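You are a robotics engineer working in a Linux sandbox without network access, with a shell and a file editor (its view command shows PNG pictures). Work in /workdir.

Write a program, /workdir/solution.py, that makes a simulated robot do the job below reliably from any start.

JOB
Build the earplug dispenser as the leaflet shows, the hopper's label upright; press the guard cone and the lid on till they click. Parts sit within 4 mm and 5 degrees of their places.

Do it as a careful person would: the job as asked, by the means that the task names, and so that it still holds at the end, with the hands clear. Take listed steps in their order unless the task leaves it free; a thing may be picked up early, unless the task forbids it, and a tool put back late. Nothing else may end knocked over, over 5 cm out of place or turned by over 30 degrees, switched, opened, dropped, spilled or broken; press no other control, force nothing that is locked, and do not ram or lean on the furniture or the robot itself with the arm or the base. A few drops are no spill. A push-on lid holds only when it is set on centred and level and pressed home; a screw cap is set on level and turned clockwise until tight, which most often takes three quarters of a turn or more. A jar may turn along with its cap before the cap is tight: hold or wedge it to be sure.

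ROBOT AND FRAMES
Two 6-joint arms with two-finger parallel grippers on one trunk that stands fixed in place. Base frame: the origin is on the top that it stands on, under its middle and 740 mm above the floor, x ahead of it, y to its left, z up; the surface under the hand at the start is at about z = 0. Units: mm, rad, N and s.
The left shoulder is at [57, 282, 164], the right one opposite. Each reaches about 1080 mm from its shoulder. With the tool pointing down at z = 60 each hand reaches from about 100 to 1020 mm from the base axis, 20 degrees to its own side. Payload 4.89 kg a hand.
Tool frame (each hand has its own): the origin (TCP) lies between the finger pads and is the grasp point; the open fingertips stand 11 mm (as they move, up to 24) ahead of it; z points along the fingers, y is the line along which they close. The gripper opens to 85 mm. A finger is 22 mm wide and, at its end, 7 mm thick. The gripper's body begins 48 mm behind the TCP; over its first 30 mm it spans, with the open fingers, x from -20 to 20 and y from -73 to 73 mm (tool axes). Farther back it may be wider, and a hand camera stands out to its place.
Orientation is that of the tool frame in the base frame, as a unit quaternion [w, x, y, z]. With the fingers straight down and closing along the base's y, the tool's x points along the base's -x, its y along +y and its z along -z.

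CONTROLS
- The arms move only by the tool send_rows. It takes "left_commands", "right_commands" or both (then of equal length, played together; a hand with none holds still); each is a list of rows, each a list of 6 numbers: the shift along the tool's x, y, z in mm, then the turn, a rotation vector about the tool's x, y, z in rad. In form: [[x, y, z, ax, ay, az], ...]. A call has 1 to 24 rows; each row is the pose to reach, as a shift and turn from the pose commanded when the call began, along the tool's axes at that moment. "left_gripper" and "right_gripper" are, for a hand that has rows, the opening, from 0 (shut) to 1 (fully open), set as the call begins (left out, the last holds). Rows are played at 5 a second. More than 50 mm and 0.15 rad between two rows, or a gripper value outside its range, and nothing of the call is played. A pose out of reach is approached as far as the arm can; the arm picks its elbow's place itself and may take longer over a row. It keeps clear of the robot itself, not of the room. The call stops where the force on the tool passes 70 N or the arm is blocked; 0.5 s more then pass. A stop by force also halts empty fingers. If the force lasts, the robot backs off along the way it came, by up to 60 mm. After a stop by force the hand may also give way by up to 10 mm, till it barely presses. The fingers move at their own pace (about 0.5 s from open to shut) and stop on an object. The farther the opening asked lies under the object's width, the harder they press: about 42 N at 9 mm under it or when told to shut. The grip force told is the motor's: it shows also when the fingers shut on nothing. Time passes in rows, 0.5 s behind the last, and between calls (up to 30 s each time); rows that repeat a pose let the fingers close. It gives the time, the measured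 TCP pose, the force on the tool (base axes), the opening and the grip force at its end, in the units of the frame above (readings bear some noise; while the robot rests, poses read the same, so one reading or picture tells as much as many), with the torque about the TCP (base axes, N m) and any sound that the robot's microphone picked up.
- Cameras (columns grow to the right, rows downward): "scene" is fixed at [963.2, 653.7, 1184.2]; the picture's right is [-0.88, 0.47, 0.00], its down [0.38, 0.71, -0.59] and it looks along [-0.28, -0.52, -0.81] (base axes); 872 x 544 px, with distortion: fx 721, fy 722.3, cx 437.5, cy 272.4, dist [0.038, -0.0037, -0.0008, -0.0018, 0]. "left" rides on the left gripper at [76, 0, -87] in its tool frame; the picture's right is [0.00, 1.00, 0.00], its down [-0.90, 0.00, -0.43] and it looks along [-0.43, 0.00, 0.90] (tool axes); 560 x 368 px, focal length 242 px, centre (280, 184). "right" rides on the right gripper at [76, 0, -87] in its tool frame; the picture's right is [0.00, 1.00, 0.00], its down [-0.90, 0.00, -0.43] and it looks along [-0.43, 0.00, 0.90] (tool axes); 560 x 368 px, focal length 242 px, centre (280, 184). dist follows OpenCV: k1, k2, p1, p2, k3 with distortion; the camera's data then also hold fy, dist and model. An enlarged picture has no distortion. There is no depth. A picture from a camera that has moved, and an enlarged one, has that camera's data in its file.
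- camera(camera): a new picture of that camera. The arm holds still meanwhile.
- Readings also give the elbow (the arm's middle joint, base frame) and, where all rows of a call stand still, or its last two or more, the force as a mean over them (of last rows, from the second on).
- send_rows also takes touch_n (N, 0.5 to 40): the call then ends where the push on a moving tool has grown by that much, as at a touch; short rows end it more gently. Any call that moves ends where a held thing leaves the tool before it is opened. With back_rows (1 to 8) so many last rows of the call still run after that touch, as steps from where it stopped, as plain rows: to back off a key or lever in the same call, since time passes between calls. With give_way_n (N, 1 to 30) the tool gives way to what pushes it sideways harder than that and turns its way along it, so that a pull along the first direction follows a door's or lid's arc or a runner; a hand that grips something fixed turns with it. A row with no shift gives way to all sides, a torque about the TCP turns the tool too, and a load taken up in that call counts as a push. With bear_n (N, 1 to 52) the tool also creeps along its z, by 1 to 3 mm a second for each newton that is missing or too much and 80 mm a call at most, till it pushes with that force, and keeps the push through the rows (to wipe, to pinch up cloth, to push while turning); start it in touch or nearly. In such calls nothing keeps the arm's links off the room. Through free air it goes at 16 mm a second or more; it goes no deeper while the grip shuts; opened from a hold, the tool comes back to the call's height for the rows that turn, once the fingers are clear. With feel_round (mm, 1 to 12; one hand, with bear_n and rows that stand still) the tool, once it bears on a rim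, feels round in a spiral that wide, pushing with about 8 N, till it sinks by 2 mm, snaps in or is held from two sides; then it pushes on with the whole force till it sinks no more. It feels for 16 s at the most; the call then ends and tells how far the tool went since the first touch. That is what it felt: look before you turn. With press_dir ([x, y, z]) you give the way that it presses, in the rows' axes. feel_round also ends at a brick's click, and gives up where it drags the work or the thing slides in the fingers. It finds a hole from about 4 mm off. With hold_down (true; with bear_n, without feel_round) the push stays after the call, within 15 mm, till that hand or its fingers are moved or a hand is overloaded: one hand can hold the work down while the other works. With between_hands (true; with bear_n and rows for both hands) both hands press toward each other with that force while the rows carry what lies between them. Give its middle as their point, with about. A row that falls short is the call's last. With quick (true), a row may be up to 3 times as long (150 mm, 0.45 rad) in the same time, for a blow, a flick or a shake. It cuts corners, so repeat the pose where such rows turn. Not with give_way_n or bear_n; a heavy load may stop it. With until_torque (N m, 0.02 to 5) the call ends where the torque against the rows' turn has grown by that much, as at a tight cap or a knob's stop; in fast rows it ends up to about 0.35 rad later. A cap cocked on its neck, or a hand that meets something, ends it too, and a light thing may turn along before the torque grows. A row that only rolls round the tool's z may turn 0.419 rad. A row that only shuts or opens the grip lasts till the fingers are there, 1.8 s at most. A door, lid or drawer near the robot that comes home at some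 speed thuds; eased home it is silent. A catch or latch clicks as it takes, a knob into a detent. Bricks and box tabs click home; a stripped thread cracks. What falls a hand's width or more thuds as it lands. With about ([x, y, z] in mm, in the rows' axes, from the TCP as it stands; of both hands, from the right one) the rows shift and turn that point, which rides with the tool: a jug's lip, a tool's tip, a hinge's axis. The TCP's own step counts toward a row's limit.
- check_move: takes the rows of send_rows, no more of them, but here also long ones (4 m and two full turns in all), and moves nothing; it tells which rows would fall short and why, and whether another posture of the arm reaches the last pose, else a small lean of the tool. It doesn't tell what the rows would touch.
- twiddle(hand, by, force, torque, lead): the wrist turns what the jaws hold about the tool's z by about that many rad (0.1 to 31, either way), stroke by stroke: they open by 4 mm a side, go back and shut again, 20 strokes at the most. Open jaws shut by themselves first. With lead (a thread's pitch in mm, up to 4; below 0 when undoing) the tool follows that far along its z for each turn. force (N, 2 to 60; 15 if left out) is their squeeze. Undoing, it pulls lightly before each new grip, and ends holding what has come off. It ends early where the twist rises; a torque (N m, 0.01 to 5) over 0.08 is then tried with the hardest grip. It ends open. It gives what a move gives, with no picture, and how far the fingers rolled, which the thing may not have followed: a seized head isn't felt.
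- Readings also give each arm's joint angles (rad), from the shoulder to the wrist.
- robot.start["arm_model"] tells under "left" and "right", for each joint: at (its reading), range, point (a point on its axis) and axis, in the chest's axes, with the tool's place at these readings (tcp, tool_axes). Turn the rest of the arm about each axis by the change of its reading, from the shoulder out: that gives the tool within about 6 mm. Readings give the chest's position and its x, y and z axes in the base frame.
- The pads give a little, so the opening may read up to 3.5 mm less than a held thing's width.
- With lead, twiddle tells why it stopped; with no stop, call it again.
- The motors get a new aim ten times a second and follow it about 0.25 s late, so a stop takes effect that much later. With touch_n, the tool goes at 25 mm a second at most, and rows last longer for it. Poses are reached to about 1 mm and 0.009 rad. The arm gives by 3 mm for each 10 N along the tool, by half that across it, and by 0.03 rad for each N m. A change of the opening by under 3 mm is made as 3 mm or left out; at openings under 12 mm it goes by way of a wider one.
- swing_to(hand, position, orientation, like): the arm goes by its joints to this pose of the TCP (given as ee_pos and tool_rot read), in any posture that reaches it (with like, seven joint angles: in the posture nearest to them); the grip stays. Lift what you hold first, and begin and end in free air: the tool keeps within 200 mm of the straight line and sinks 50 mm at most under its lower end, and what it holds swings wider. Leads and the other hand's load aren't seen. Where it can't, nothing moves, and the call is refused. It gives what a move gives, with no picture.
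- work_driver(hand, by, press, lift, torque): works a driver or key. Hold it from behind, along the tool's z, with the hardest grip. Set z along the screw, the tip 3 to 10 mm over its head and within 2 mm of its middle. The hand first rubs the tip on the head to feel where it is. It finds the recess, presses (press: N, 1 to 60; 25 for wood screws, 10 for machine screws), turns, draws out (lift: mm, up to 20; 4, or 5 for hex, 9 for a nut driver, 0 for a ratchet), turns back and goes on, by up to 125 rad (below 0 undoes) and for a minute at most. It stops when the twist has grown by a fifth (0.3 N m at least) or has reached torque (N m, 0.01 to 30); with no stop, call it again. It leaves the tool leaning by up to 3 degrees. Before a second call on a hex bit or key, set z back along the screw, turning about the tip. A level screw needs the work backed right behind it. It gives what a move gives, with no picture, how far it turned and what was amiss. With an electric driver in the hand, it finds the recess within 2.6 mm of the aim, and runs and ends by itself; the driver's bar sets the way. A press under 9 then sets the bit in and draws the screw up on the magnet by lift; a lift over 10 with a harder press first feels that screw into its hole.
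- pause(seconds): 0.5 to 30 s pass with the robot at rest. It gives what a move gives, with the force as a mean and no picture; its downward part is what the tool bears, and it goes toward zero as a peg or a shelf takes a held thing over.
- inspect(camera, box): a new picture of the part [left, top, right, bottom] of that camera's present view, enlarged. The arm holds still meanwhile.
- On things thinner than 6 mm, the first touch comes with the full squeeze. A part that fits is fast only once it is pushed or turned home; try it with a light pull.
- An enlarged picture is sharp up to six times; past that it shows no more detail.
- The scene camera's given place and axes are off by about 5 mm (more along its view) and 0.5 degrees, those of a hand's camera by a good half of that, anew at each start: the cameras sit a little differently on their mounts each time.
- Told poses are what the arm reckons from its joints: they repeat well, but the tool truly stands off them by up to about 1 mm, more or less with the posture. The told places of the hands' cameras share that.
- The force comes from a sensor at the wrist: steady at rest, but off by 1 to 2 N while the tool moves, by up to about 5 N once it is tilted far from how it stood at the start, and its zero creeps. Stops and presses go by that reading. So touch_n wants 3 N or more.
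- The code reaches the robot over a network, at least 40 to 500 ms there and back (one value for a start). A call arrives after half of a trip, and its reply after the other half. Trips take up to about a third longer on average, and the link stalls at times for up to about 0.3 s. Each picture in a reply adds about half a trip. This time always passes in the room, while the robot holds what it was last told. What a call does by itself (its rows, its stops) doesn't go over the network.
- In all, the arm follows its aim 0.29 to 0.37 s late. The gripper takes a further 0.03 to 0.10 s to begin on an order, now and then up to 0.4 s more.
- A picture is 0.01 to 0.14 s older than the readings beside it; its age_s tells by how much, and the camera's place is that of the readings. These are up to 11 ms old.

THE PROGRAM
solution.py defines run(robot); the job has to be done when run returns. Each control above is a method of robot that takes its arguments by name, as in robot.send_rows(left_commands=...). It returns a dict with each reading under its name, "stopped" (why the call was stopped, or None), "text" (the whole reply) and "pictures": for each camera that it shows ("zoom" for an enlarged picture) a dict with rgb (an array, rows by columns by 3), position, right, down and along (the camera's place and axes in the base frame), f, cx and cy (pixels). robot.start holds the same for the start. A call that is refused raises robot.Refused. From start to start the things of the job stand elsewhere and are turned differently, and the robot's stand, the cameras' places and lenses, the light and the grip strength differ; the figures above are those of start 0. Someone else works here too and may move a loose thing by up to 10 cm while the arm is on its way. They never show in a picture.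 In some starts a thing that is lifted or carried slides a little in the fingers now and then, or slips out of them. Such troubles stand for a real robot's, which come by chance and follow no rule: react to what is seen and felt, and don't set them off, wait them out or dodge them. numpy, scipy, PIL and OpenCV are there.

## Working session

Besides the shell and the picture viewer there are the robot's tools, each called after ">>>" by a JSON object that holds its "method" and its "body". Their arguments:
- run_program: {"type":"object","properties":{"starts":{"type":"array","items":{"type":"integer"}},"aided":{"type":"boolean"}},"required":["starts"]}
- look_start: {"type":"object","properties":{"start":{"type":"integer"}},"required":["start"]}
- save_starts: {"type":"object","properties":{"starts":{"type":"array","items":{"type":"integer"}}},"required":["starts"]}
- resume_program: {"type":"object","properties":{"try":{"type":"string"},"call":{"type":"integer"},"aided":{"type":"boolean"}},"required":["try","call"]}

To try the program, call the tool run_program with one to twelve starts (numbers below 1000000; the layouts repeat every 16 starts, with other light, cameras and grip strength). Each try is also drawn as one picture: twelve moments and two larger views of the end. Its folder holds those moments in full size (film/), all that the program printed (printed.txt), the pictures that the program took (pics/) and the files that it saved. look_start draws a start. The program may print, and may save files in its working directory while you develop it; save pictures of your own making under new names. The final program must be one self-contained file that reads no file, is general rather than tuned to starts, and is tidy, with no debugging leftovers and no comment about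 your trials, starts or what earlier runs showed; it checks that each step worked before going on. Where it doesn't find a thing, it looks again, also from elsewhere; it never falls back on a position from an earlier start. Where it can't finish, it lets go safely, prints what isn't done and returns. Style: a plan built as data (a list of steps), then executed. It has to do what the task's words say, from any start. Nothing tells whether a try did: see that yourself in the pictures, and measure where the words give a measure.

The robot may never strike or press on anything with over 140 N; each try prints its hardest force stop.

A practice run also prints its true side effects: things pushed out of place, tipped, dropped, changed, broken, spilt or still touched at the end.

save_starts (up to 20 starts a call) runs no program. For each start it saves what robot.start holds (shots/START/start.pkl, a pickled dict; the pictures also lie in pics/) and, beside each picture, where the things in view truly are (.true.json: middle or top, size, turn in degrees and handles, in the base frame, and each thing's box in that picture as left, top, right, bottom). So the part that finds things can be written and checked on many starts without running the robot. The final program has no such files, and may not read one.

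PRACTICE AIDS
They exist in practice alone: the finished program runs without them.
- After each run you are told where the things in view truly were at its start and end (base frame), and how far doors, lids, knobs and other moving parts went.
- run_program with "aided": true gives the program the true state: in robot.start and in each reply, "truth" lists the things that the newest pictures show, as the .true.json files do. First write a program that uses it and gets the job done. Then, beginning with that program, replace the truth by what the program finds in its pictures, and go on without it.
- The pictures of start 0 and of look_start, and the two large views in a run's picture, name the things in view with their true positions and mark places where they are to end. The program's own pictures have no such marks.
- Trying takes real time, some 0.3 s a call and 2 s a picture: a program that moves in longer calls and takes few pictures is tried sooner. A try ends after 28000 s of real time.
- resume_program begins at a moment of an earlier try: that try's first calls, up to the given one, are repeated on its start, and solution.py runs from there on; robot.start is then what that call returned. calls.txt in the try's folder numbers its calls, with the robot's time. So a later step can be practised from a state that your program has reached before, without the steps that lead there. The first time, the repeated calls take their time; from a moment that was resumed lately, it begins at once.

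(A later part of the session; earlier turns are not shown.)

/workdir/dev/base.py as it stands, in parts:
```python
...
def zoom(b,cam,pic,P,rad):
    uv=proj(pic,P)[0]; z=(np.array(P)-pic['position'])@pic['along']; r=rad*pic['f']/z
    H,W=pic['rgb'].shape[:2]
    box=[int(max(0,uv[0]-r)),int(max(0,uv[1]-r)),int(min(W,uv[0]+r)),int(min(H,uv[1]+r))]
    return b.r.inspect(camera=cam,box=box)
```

```bash
cd /workdir && ls view pics runs/00[2-5]*/pics | head -80; cat runs/008_start0/printed.txt | cut -c1-400 | tail -32
```

```text
pics:

runs/002_start0/pics:
000_left.json
000_left.png
000_right.json
000_right.png
000_scene.json
000_scene.png
002_scene.json
002_scene.png
003_zoom.json
003_zoom.png
006_right.json
006_right.png
008_zoom.json
008_zoom.png
009_zoom.json
009_zoom.png
010_zoom.json
010_zoom.png
011_zoom.json
011_zoom.png
012_zoom.json
012_zoom.png
013_zoom.json
013_zoom.png
014_zoom.json
014_zoom.png
015_zoom.json
015_zoom.png
016_zoom.json
016_zoom.png
017_zoom.json
017_zoom.png
019_zoom.json
019_zoom.png
020_zoom.json
020_zoom.png

runs/003_start9/pics:
000_left.json
000_left.png
000_right.json
000_right.png
000_scene.json
000_scene.png
005_right.json
005_right.png
006_zoom.json
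006_zoom.png
009_right.json
009_right.png
010_zoom.json
010_zoom.png
014_right.json
014_right.png
015_zoom.json
015_zoom.png
019_right.json
019_right.png
020_zoom.json
020_zoom.png
024_right.json
024_right.png
025_zoom.json
025_zoom.png
028_right.json
028_right.png
029_zoom.json
029_zoom.png
033_right.json
033_right.png
034_zoom.json
034_zoom.png
038_right.json
038_right.png
039_zoom.json
039_zoom.png
044_left.json
  close 51 wheel housing 0.74 [500.1, -24.74, 83.92] tilt [-4.82, 0.43] yaw -26.5
  inhand 52 0.68 change [-0.08   0.049 -0.06   0.001  0.001 -0.   ]
   mouth [488.4  16.1 219.8] F [ 0.1  0.5 -0.9] open 4.5 []
   off [-0.731  0.181  0.047  0.002 -0.004  0.002]
   touch [489.8  16.1 203.9] F [-0.5  0.9  0.7] open 4.5 ["stopped in row 16 (left hand): the force on the tool changed by as much as was asked; the commanded pose now lies on the row's line, as far along as the tool got"]
   seat [2.34, 0.56, 32.01] tilt [-0.92, -0.21] yaw 27.0
    foot [502.0, -23.0, 18.0] t0 y-26.0; leg [526.0, 27.0, 59.0] t1 y94.0; leg [420.0, -197.0, 6.0] t90 y-85.0; leg [534.0, -70.0, 59.0] t1 y94.0; dish [503.0, -24.0, 26.0] t0 y103.0; housing [489.0, -25.0, 111.0] t7 y94.0; wheel [499.0, -24.0, 115.0] t7 y93.0; hopper [495.0, -24.0, 163.0] t6 y-43.0; cone [496.0, -25.0, 143.0] t7 y87.0; lid [426.0, 211.0, 21.0] t0 y87.0; leaflet [207.0, -90.0, 133
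   open [489.8  16.2 203.9] F [ 0.   0.6 -1. ] open 12.8 []
  close 53 hopper 0.61 [493.48, -24.58, 114.44] tilt [-5.35, 0.76] yaw 0.5
   rel [-3.58, -1.86, 30.96] tilt [-0.62, 0.06] yaw 27.0
    foot [502.0, -23.0, 18.0] t0 y-26.0; leg [525.0, 27.0, 59.0] t2 y94.0; leg [420.0, -197.0, 6.0] t90 y-85.0; leg [533.0, -70.0, 59.0] t2 y94.0; dish [503.0, -24.0, 26.0] t0 y103.0; housing [487.0, -25.0, 110.0] t9 y94.0; wheel [496.0, -24.0, 114.0] t9 y93.0; hopper [490.0, -24.0, 161.0] t9 y-44.0; cone [492.0, -24.0, 142.0] t9 y87.0; lid [426.0, 211.0, 21.0] t0 y87.0; leaflet [207.0, -90.0, 133
== lid
  close 54 lid 0.84 [425.62, 210.59, 3.78] tilt [0.3, -0.06] yaw 0.0
   down [425.9 210.8  42.6] F [ 0.3  0.5 -0.5] open 52.0 []
   grip [425.9 210.8  42.9] F [-0.1  0.4  0.4] open 26.0 []
   lift [425.5 211.   72.8] F [-0.7  1.  -1.6] open 26.0 []
  inhand 55 0.73 change [0.241 0.04  0.013 0.002 0.003 0.   ]
   carried [481.  -22.6 287.5] F [-0.5  0.9 -1. ] open 25.5 []
  close 56 hopper 0.77 [492.43, -26.82, 114.58] tilt [-5.81, 1.24] yaw 0.4
  inhand 57 0.74 change [-0.028 -0.038 -0.025 -0.002 -0.001 -0.   ]
   mouth [478.5 -23.4 252. ] F [-0.3  1.3 -0.9] open 25.5 []
   off [-0.798 -0.447  0.104  0.004  0.003  0.004]
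   touch [479.7 -24.  241.9] F [-1.3  0.9  0.9] open 25.5 ["stopped in row 12 (left hand): the force on the tool changed by as much as was asked; the commanded pose now lies on the row's line, as far along as the tool got"]
   seat [0.61, 0.07, 88.86] tilt [-0.18, -0.37] yaw -0.3
    foot [502.0, -23.0, 18.0] t0 y-26.0; leg [526.0, 27.0, 59.0] t2 y94.0; leg [420.0, -197.0, 6.0] t90 y-85.0; leg [533.0, -70.0, 59.0] t2 y94.0; dish [503.0, -24.0, 26.0] t0 y103.0; housing [487.0, -25.0, 110.0] t9 y94.0; wheel [496.0, -24.0, 114.0] t9 y93.0; hopper [490.0, -24.0, 161.0] t9 y-44.0; cone [493.0, -24.0, 142.0] t9 y87.0; lid [482.0, -24.0, 220.0] t7 y83.0; leaflet [207.0, -90.0, 13
      ! send_rows 412.6 heard: snap
   press [480.3 -24.5 238.1] F [-7.2  1.2 28.6] open 26.0 ['heard: snap']
   seat [1.05, -0.43, 85.01] tilt [-0.52, -0.24] yaw -0.5
   open [479.3 -24.4 239.1] F [ 0.   0.6 -0.8] open 36.5 []
  close 58 lid 0.85 [482.95, -25.12, 200.49] tilt [-8.95, -0.66] yaw 0.1
   rel [-0.72, -0.15, 86.44] tilt [-3.17, -1.87] yaw -0.5
    foot [503.0, -23.0, 18.0] t0 y-26.0; leg [525.0, 27.0, 59.0] t2 y94.0; leg [420.0, -197.0, 6.0] t90 y-85.0; leg [533.0, -70.0, 59.0] t2 y94.0; dish [503.0, -24.0, 26.0] t0 y103.0; housing [487.0, -25.0, 110.0] t9 y94.0; wheel [496.0, -24.0, 114.0] t9 y93.0; hopper [489.0, -24.0, 161.0] t9 y-44.0; cone [492.0, -25.0, 142.0] t9 y87.0; lid [480.0, -25.0, 217.0] t9 y83.0; leaflet [207.0, -90.0, 13
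```

```bash
cd /workdir && ls -la view; python3 - <<'E'
from PIL import Image
import glob
print(glob.glob('runs/002_start0/pics/*zoom.png'))
im=Image.open('runs/002_start0/pics/003_zoom.png'); print(im.size)
E
```

```text
total 31168
drwxr-xr-x 2 agent agent    4096 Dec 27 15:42 .
drwxr-xr-x 9 agent agent    4096 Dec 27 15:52 ..
-rw-r--r-- 1 agent agent 1660625 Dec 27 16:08 a.png
-rw-r--r-- 1 agent agent 2806622 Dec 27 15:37 b.png
-rw-r--r-- 1 agent agent 2066003 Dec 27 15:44 fit_cone.png
-rw-r--r-- 1 agent agent 1729588 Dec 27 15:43 fit_dish.png
-rw-r--r-- 1 agent agent 1725175 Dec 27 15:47 fit_foot.png
-rw-r--r-- 1 agent agent 2287109 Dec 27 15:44 fit_hopper.png
-rw-r--r-- 1 agent agent 1903245 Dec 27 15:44 fit_housing.png
-rw-r--r-- 1 agent agent 1629640 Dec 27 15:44 fit_leg.png
-rw-r--r-- 1 agent agent 2229761 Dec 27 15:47 fit_lid.png
-rw-r--r-- 1 agent agent 2244893 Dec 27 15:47 fit_wheel.png
-rw-r--r-- 1 agent agent 1927915 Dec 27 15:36 leaf.png
-rw-r--r-- 1 agent agent 2340087 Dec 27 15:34 m0.png
-rw-r--r-- 1 agent agent 2455881 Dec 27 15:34 m1.png
-rw-r--r-- 1 agent agent 2399124 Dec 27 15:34 m2.png
-rw-r--r-- 1 agent agent 2466416 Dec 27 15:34 m3.png
['runs/002_start0/pics/011_zoom.png', 'runs/002_start0/pics/008_zoom.png', 'runs/002_start0/pics/012_zoom.png', 'runs/002_start0/pics/009_zoom.png', 'runs/002_start0/pics/014_zoom.png', 'runs/002_start0/pics/020_zoom.png', 'runs/002_start0/pics/016_zoom.png', 'runs/002_start0/pics/010_zoom.png', 'runs/002_start0/pics/013_zoom.png', 'runs/002_start0/pics/003_zoom.png', 'runs/002_start0/pics/017_zoom.png', 'runs/002_start0/pics/019_zoom.png', 'runs/002_start0/pics/015_zoom.png']
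(872, 545)
```

View /workdir/runs/002_start0/pics/003_zoom.png

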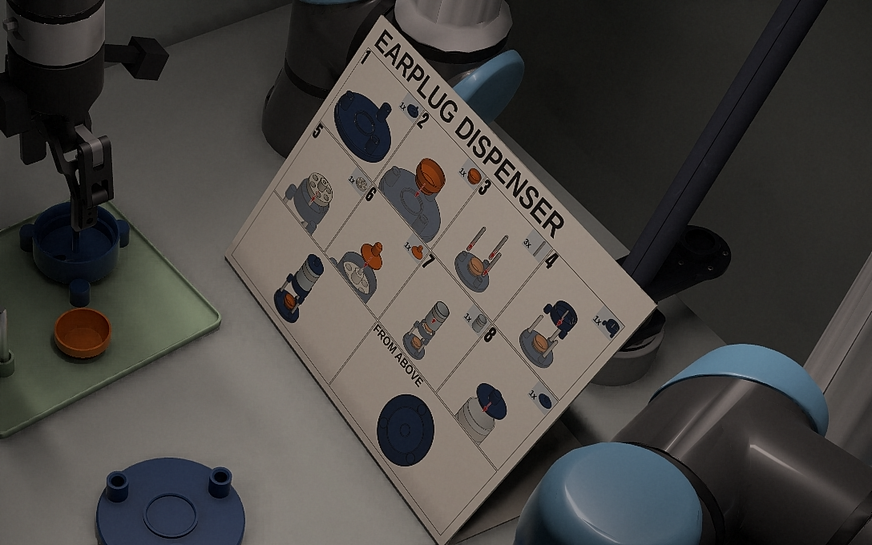

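View /workdir/view/leaf.png

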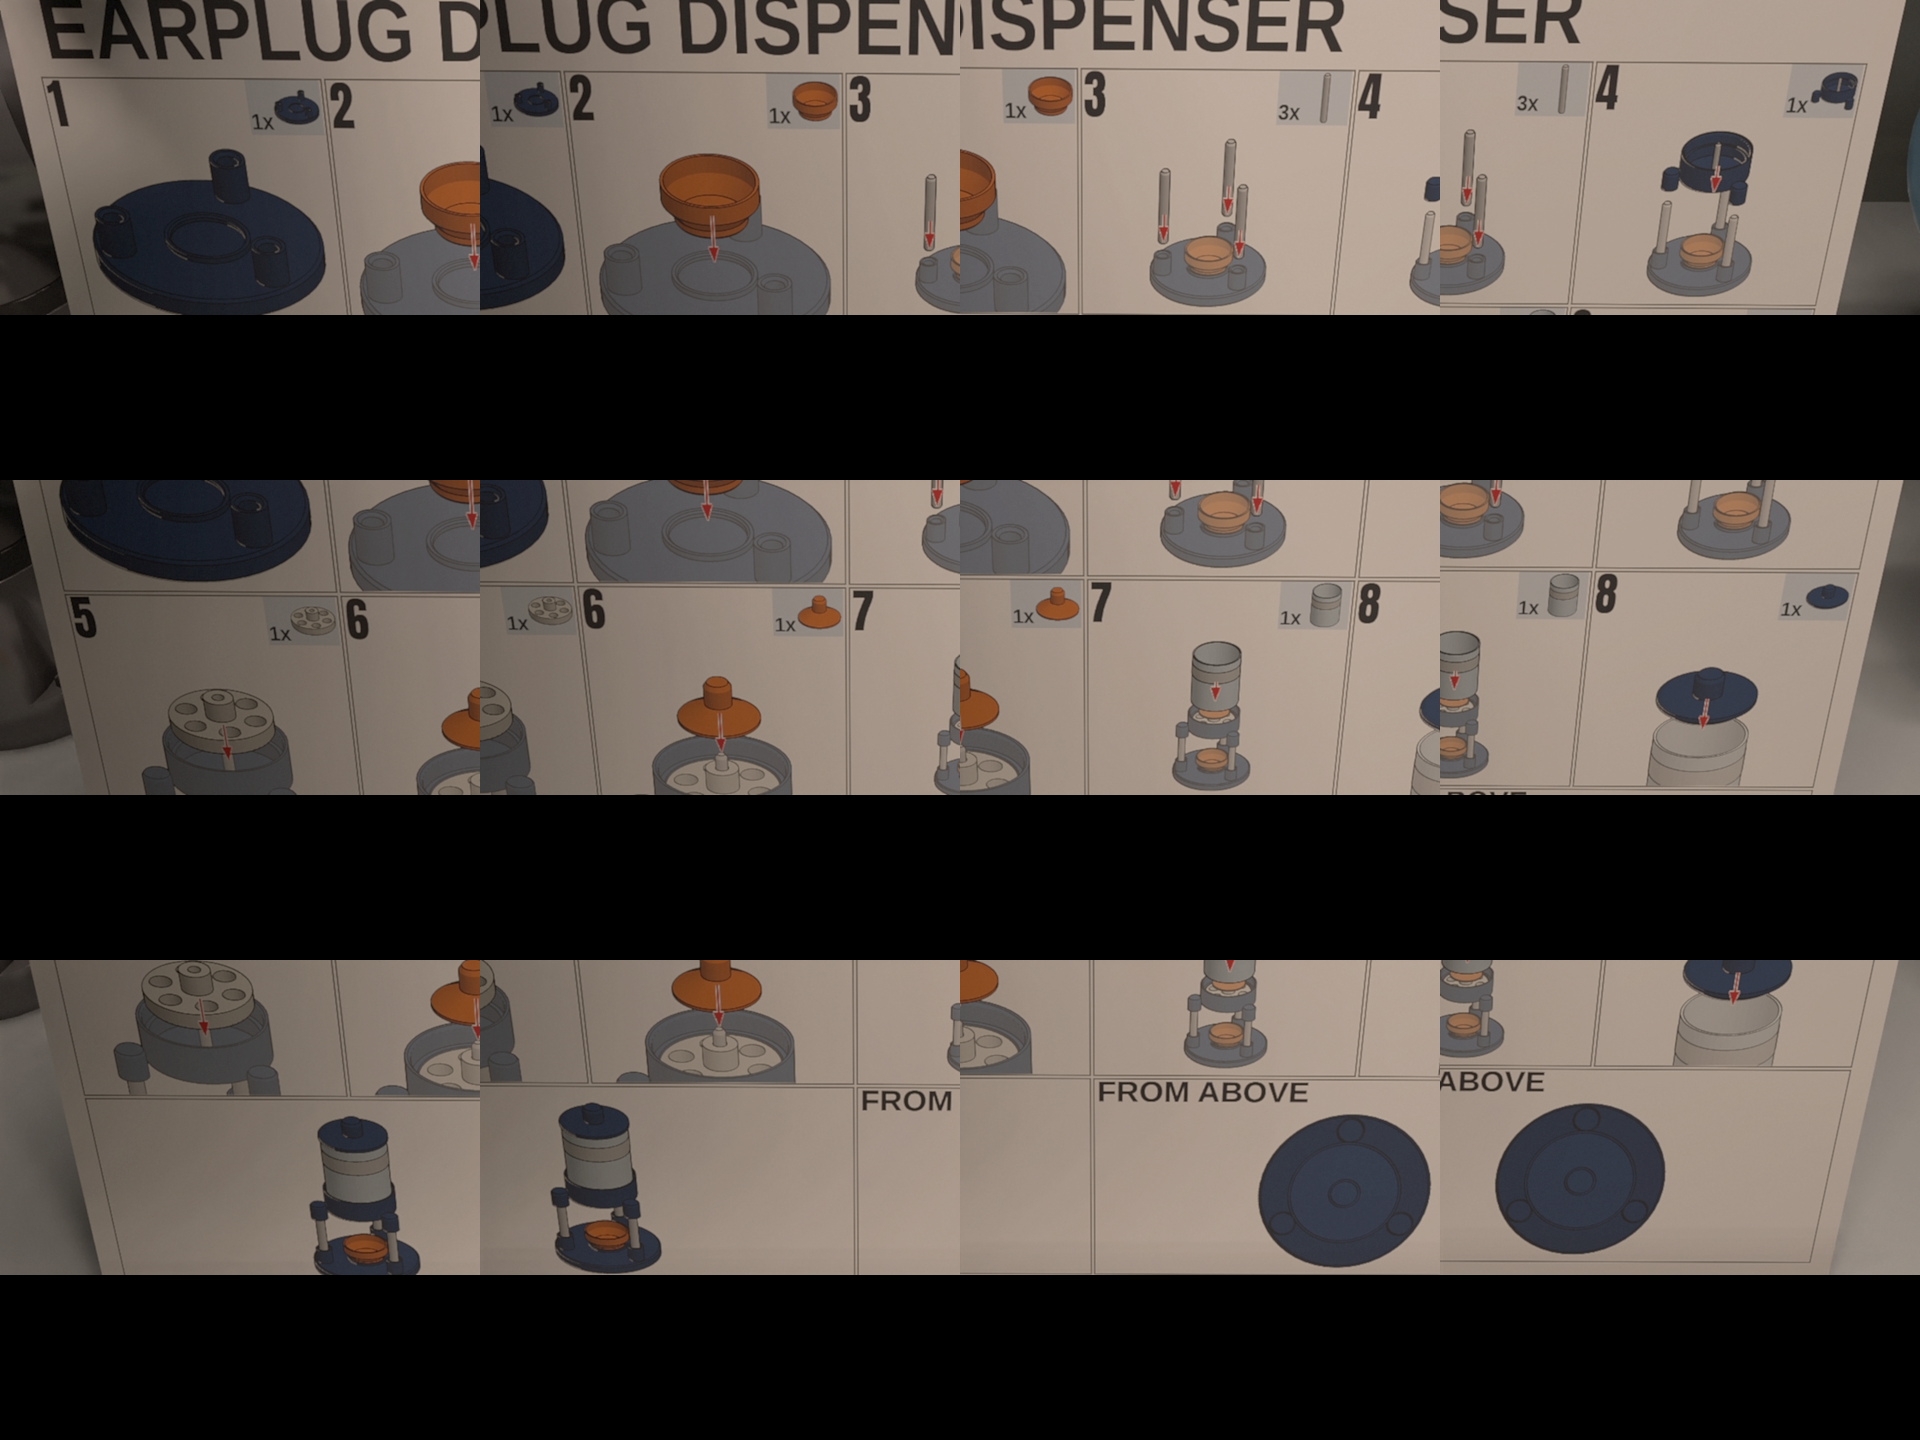

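View /workdir/view/fit_housing.png

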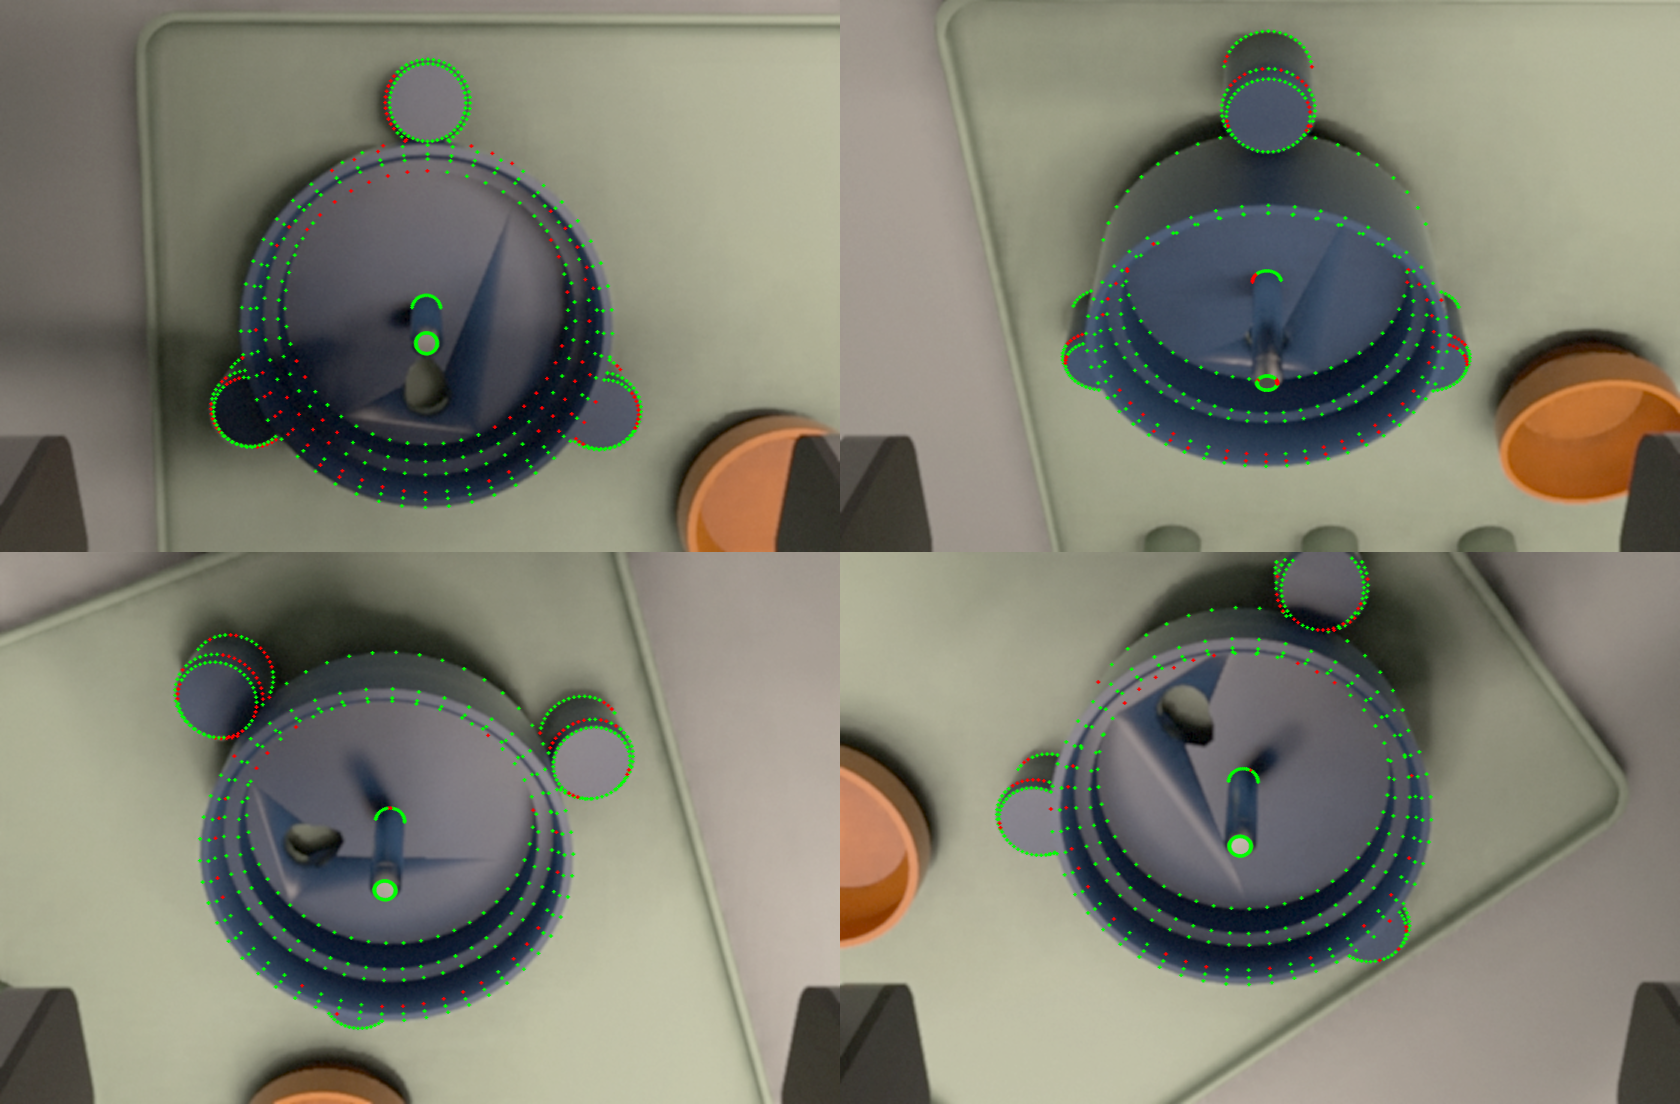

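```bash
cd /workdir && cat runs/002_start0/calls.txt | cut -c1-200; cat runs/002_start0/pics/012_zoom.json; cat runs/002_start0/solution.py | head -40
```

```text
1 1.9 s send_rows
2 2.2 s camera
3 2.8 s inspect
4 4.5 s send_rows
5 7.1 s send_rows
6 7.5 s camera
7 8.0 s inspect
8 8.6 s inspect
9 9.1 s inspect
10 9.6 s inspect
11 10.2 s inspect
12 10.7 s inspect
13 11.3 s inspect
14 11.8 s inspect
15 12.4 s inspect
16 12.9 s inspect
17 13.4 s inspect
18 13.9 s inspect
{"position": [517.2, -70.7, 410.9], "right": [0.0007, 1.0, 0.0035], "down": [0.8212, 0.0014, -0.5707], "along": [-0.5707, 0.0033, -0.8212], "f": 1201.3, "cx": 747.5, "cy": 482.4, "age_s": 0.035}import numpy as np, cv2, pickle
from scipy.spatial.transform import Rotation as Rot

def q2R(q): return Rot.from_quat([q[1],q[2],q[3],q[0]]).as_matrix()
def R2q(R):
    x,y,z,w=Rot.from_matrix(R).as_quat(); return [float(w),float(x),float(y),float(z)]
DOWN=np.diag([-1.,1,-1])
def Rz(a): return Rot.from_euler('z',a,degrees=True).as_matrix()
def Ry(a): return Rot.from_euler('y',a,degrees=True).as_matrix()
def Rx(a): return Rot.from_euler('x',a,degrees=True).as_matrix()
class Bot:
    def __init__(s,robot):
        s.r=robot; s.last=robot.start; s.truth={}; s.note(robot.start)
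    def note(s,rep):
        if 'left_ee_pos' in rep: s.last=rep
        return rep
    def pose(s,h): return np.array(s.last[h+'_ee_pos'],float), q2R(s.last[h+'_tool_rot'])
    def move(s,h,p,R=None,grip=None,step=45,astep=0.14,**kw):
        while True:
            p0,R0=s.pose(h)
            if R is None: R=R0
            d=R0.T@(np.array(p,float)-p0); w=Rot.from_matrix(R0.T@R).as_rotvec()
            n=max(1,int(np.ceil(max(np.linalg.norm(d)/step,np.linalg.norm(w)/astep))))
            rows=[[float(v) for v in np.r_[d,w]*(i+1)/n] for i in range(min(n,24))]
            a={h+'_commands':rows}
            if grip is not None: a[h+'_gripper']=grip
            rep=s.note(s.r.send_rows(**a,**kw))
            if n<=24 or rep['stopped']: return rep
def proj(pic,P):
    d=np.atleast_2d(P)-pic['position']
    z=d@pic['along']; x=d@pic['right']/z; y=d@pic['down']/z
    if pic.get('dist') is not None:
        k1,k2,p1,p2,k3=pic['dist']; r2=x*x+y*y; g=1+k1*r2+k2*r2**2+k3*r2**3
        x,y=x*g+2*p1*x*y+p2*(r2+2*x*x), y*g+p1*(r2+2*y*y)+2*p2*x*y
    return np.c_[x*pic['f']+pic['cx'],y*pic.get('fy',pic['f'])+pic['cy']]
def zoom(b,cam,pic,P,rad):
    uv=proj(pic,P)[0]; z=(np.array(P)-pic['position'])@pic['along']; r=rad*pic['f']/z
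    H,W=pic['rgb'].shape[:2]
    box=[int(max(0,uv[0]-r)),int(max(0,uv[1]-r)),int(min(W,uv[0]+r)),int(min(H,uv[1]+r))]
    return b.r.inspect(camera=cam,box=box)
```

```bash
cd /workdir && cat > dev/leaf.py <<'E'
import json,glob,numpy as np,cv2
from PIL import Image
yaw=np.radians(87); u=np.array([np.cos(yaw),np.sin(yaw),0]); fw=np.array([np.sin(yaw),-np.cos(yaw),0])
c=np.array([189,-82,133.]); a=np.arctan2(265,190); v=np.cos(a)*fw-np.sin(a)*np.array([0,0,1.])
k=7; W,H=440*k,340*k
X,Y=np.meshgrid((np.arange(W)-W/2)/k,(np.arange(H)-H/2)/k)
P=(c+X[...,None]*u+Y[...,None]*v).astype('f4'); out=np.zeros((H,W,3),'u1')
for f in sorted(glob.glob('runs/002_start0/pics/0*zoom.json'))[1:]:
    j=json.load(open(f)); im=np.asarray(Image.open(f[:-4]+'png').convert('RGB')); d=P-np.array(j['position'],'f4')
    z=d@np.array(j['along'],'f4'); x=d@np.array(j['right'],'f4')/z*j['f']+j['cx']; y=d@np.array(j['down'],'f4')/z*j['f']+j['cy']
    ok=(x>2)&(y>2)&(x<im.shape[1]-3)&(y<im.shape[0]-3); r=cv2.remap(im,x.astype('f4'),y.astype('f4'),cv2.INTER_CUBIC); out[ok]=r[ok]
out=(255*(out/255.)**.6).astype('u1')
Image.fromarray(out).save('view/leafr.png'); Image.fromarray(out[300:1800,0:1700]).save('view/a.png')
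E
python3 dev/leaf.py
```

```text
(no output)
```

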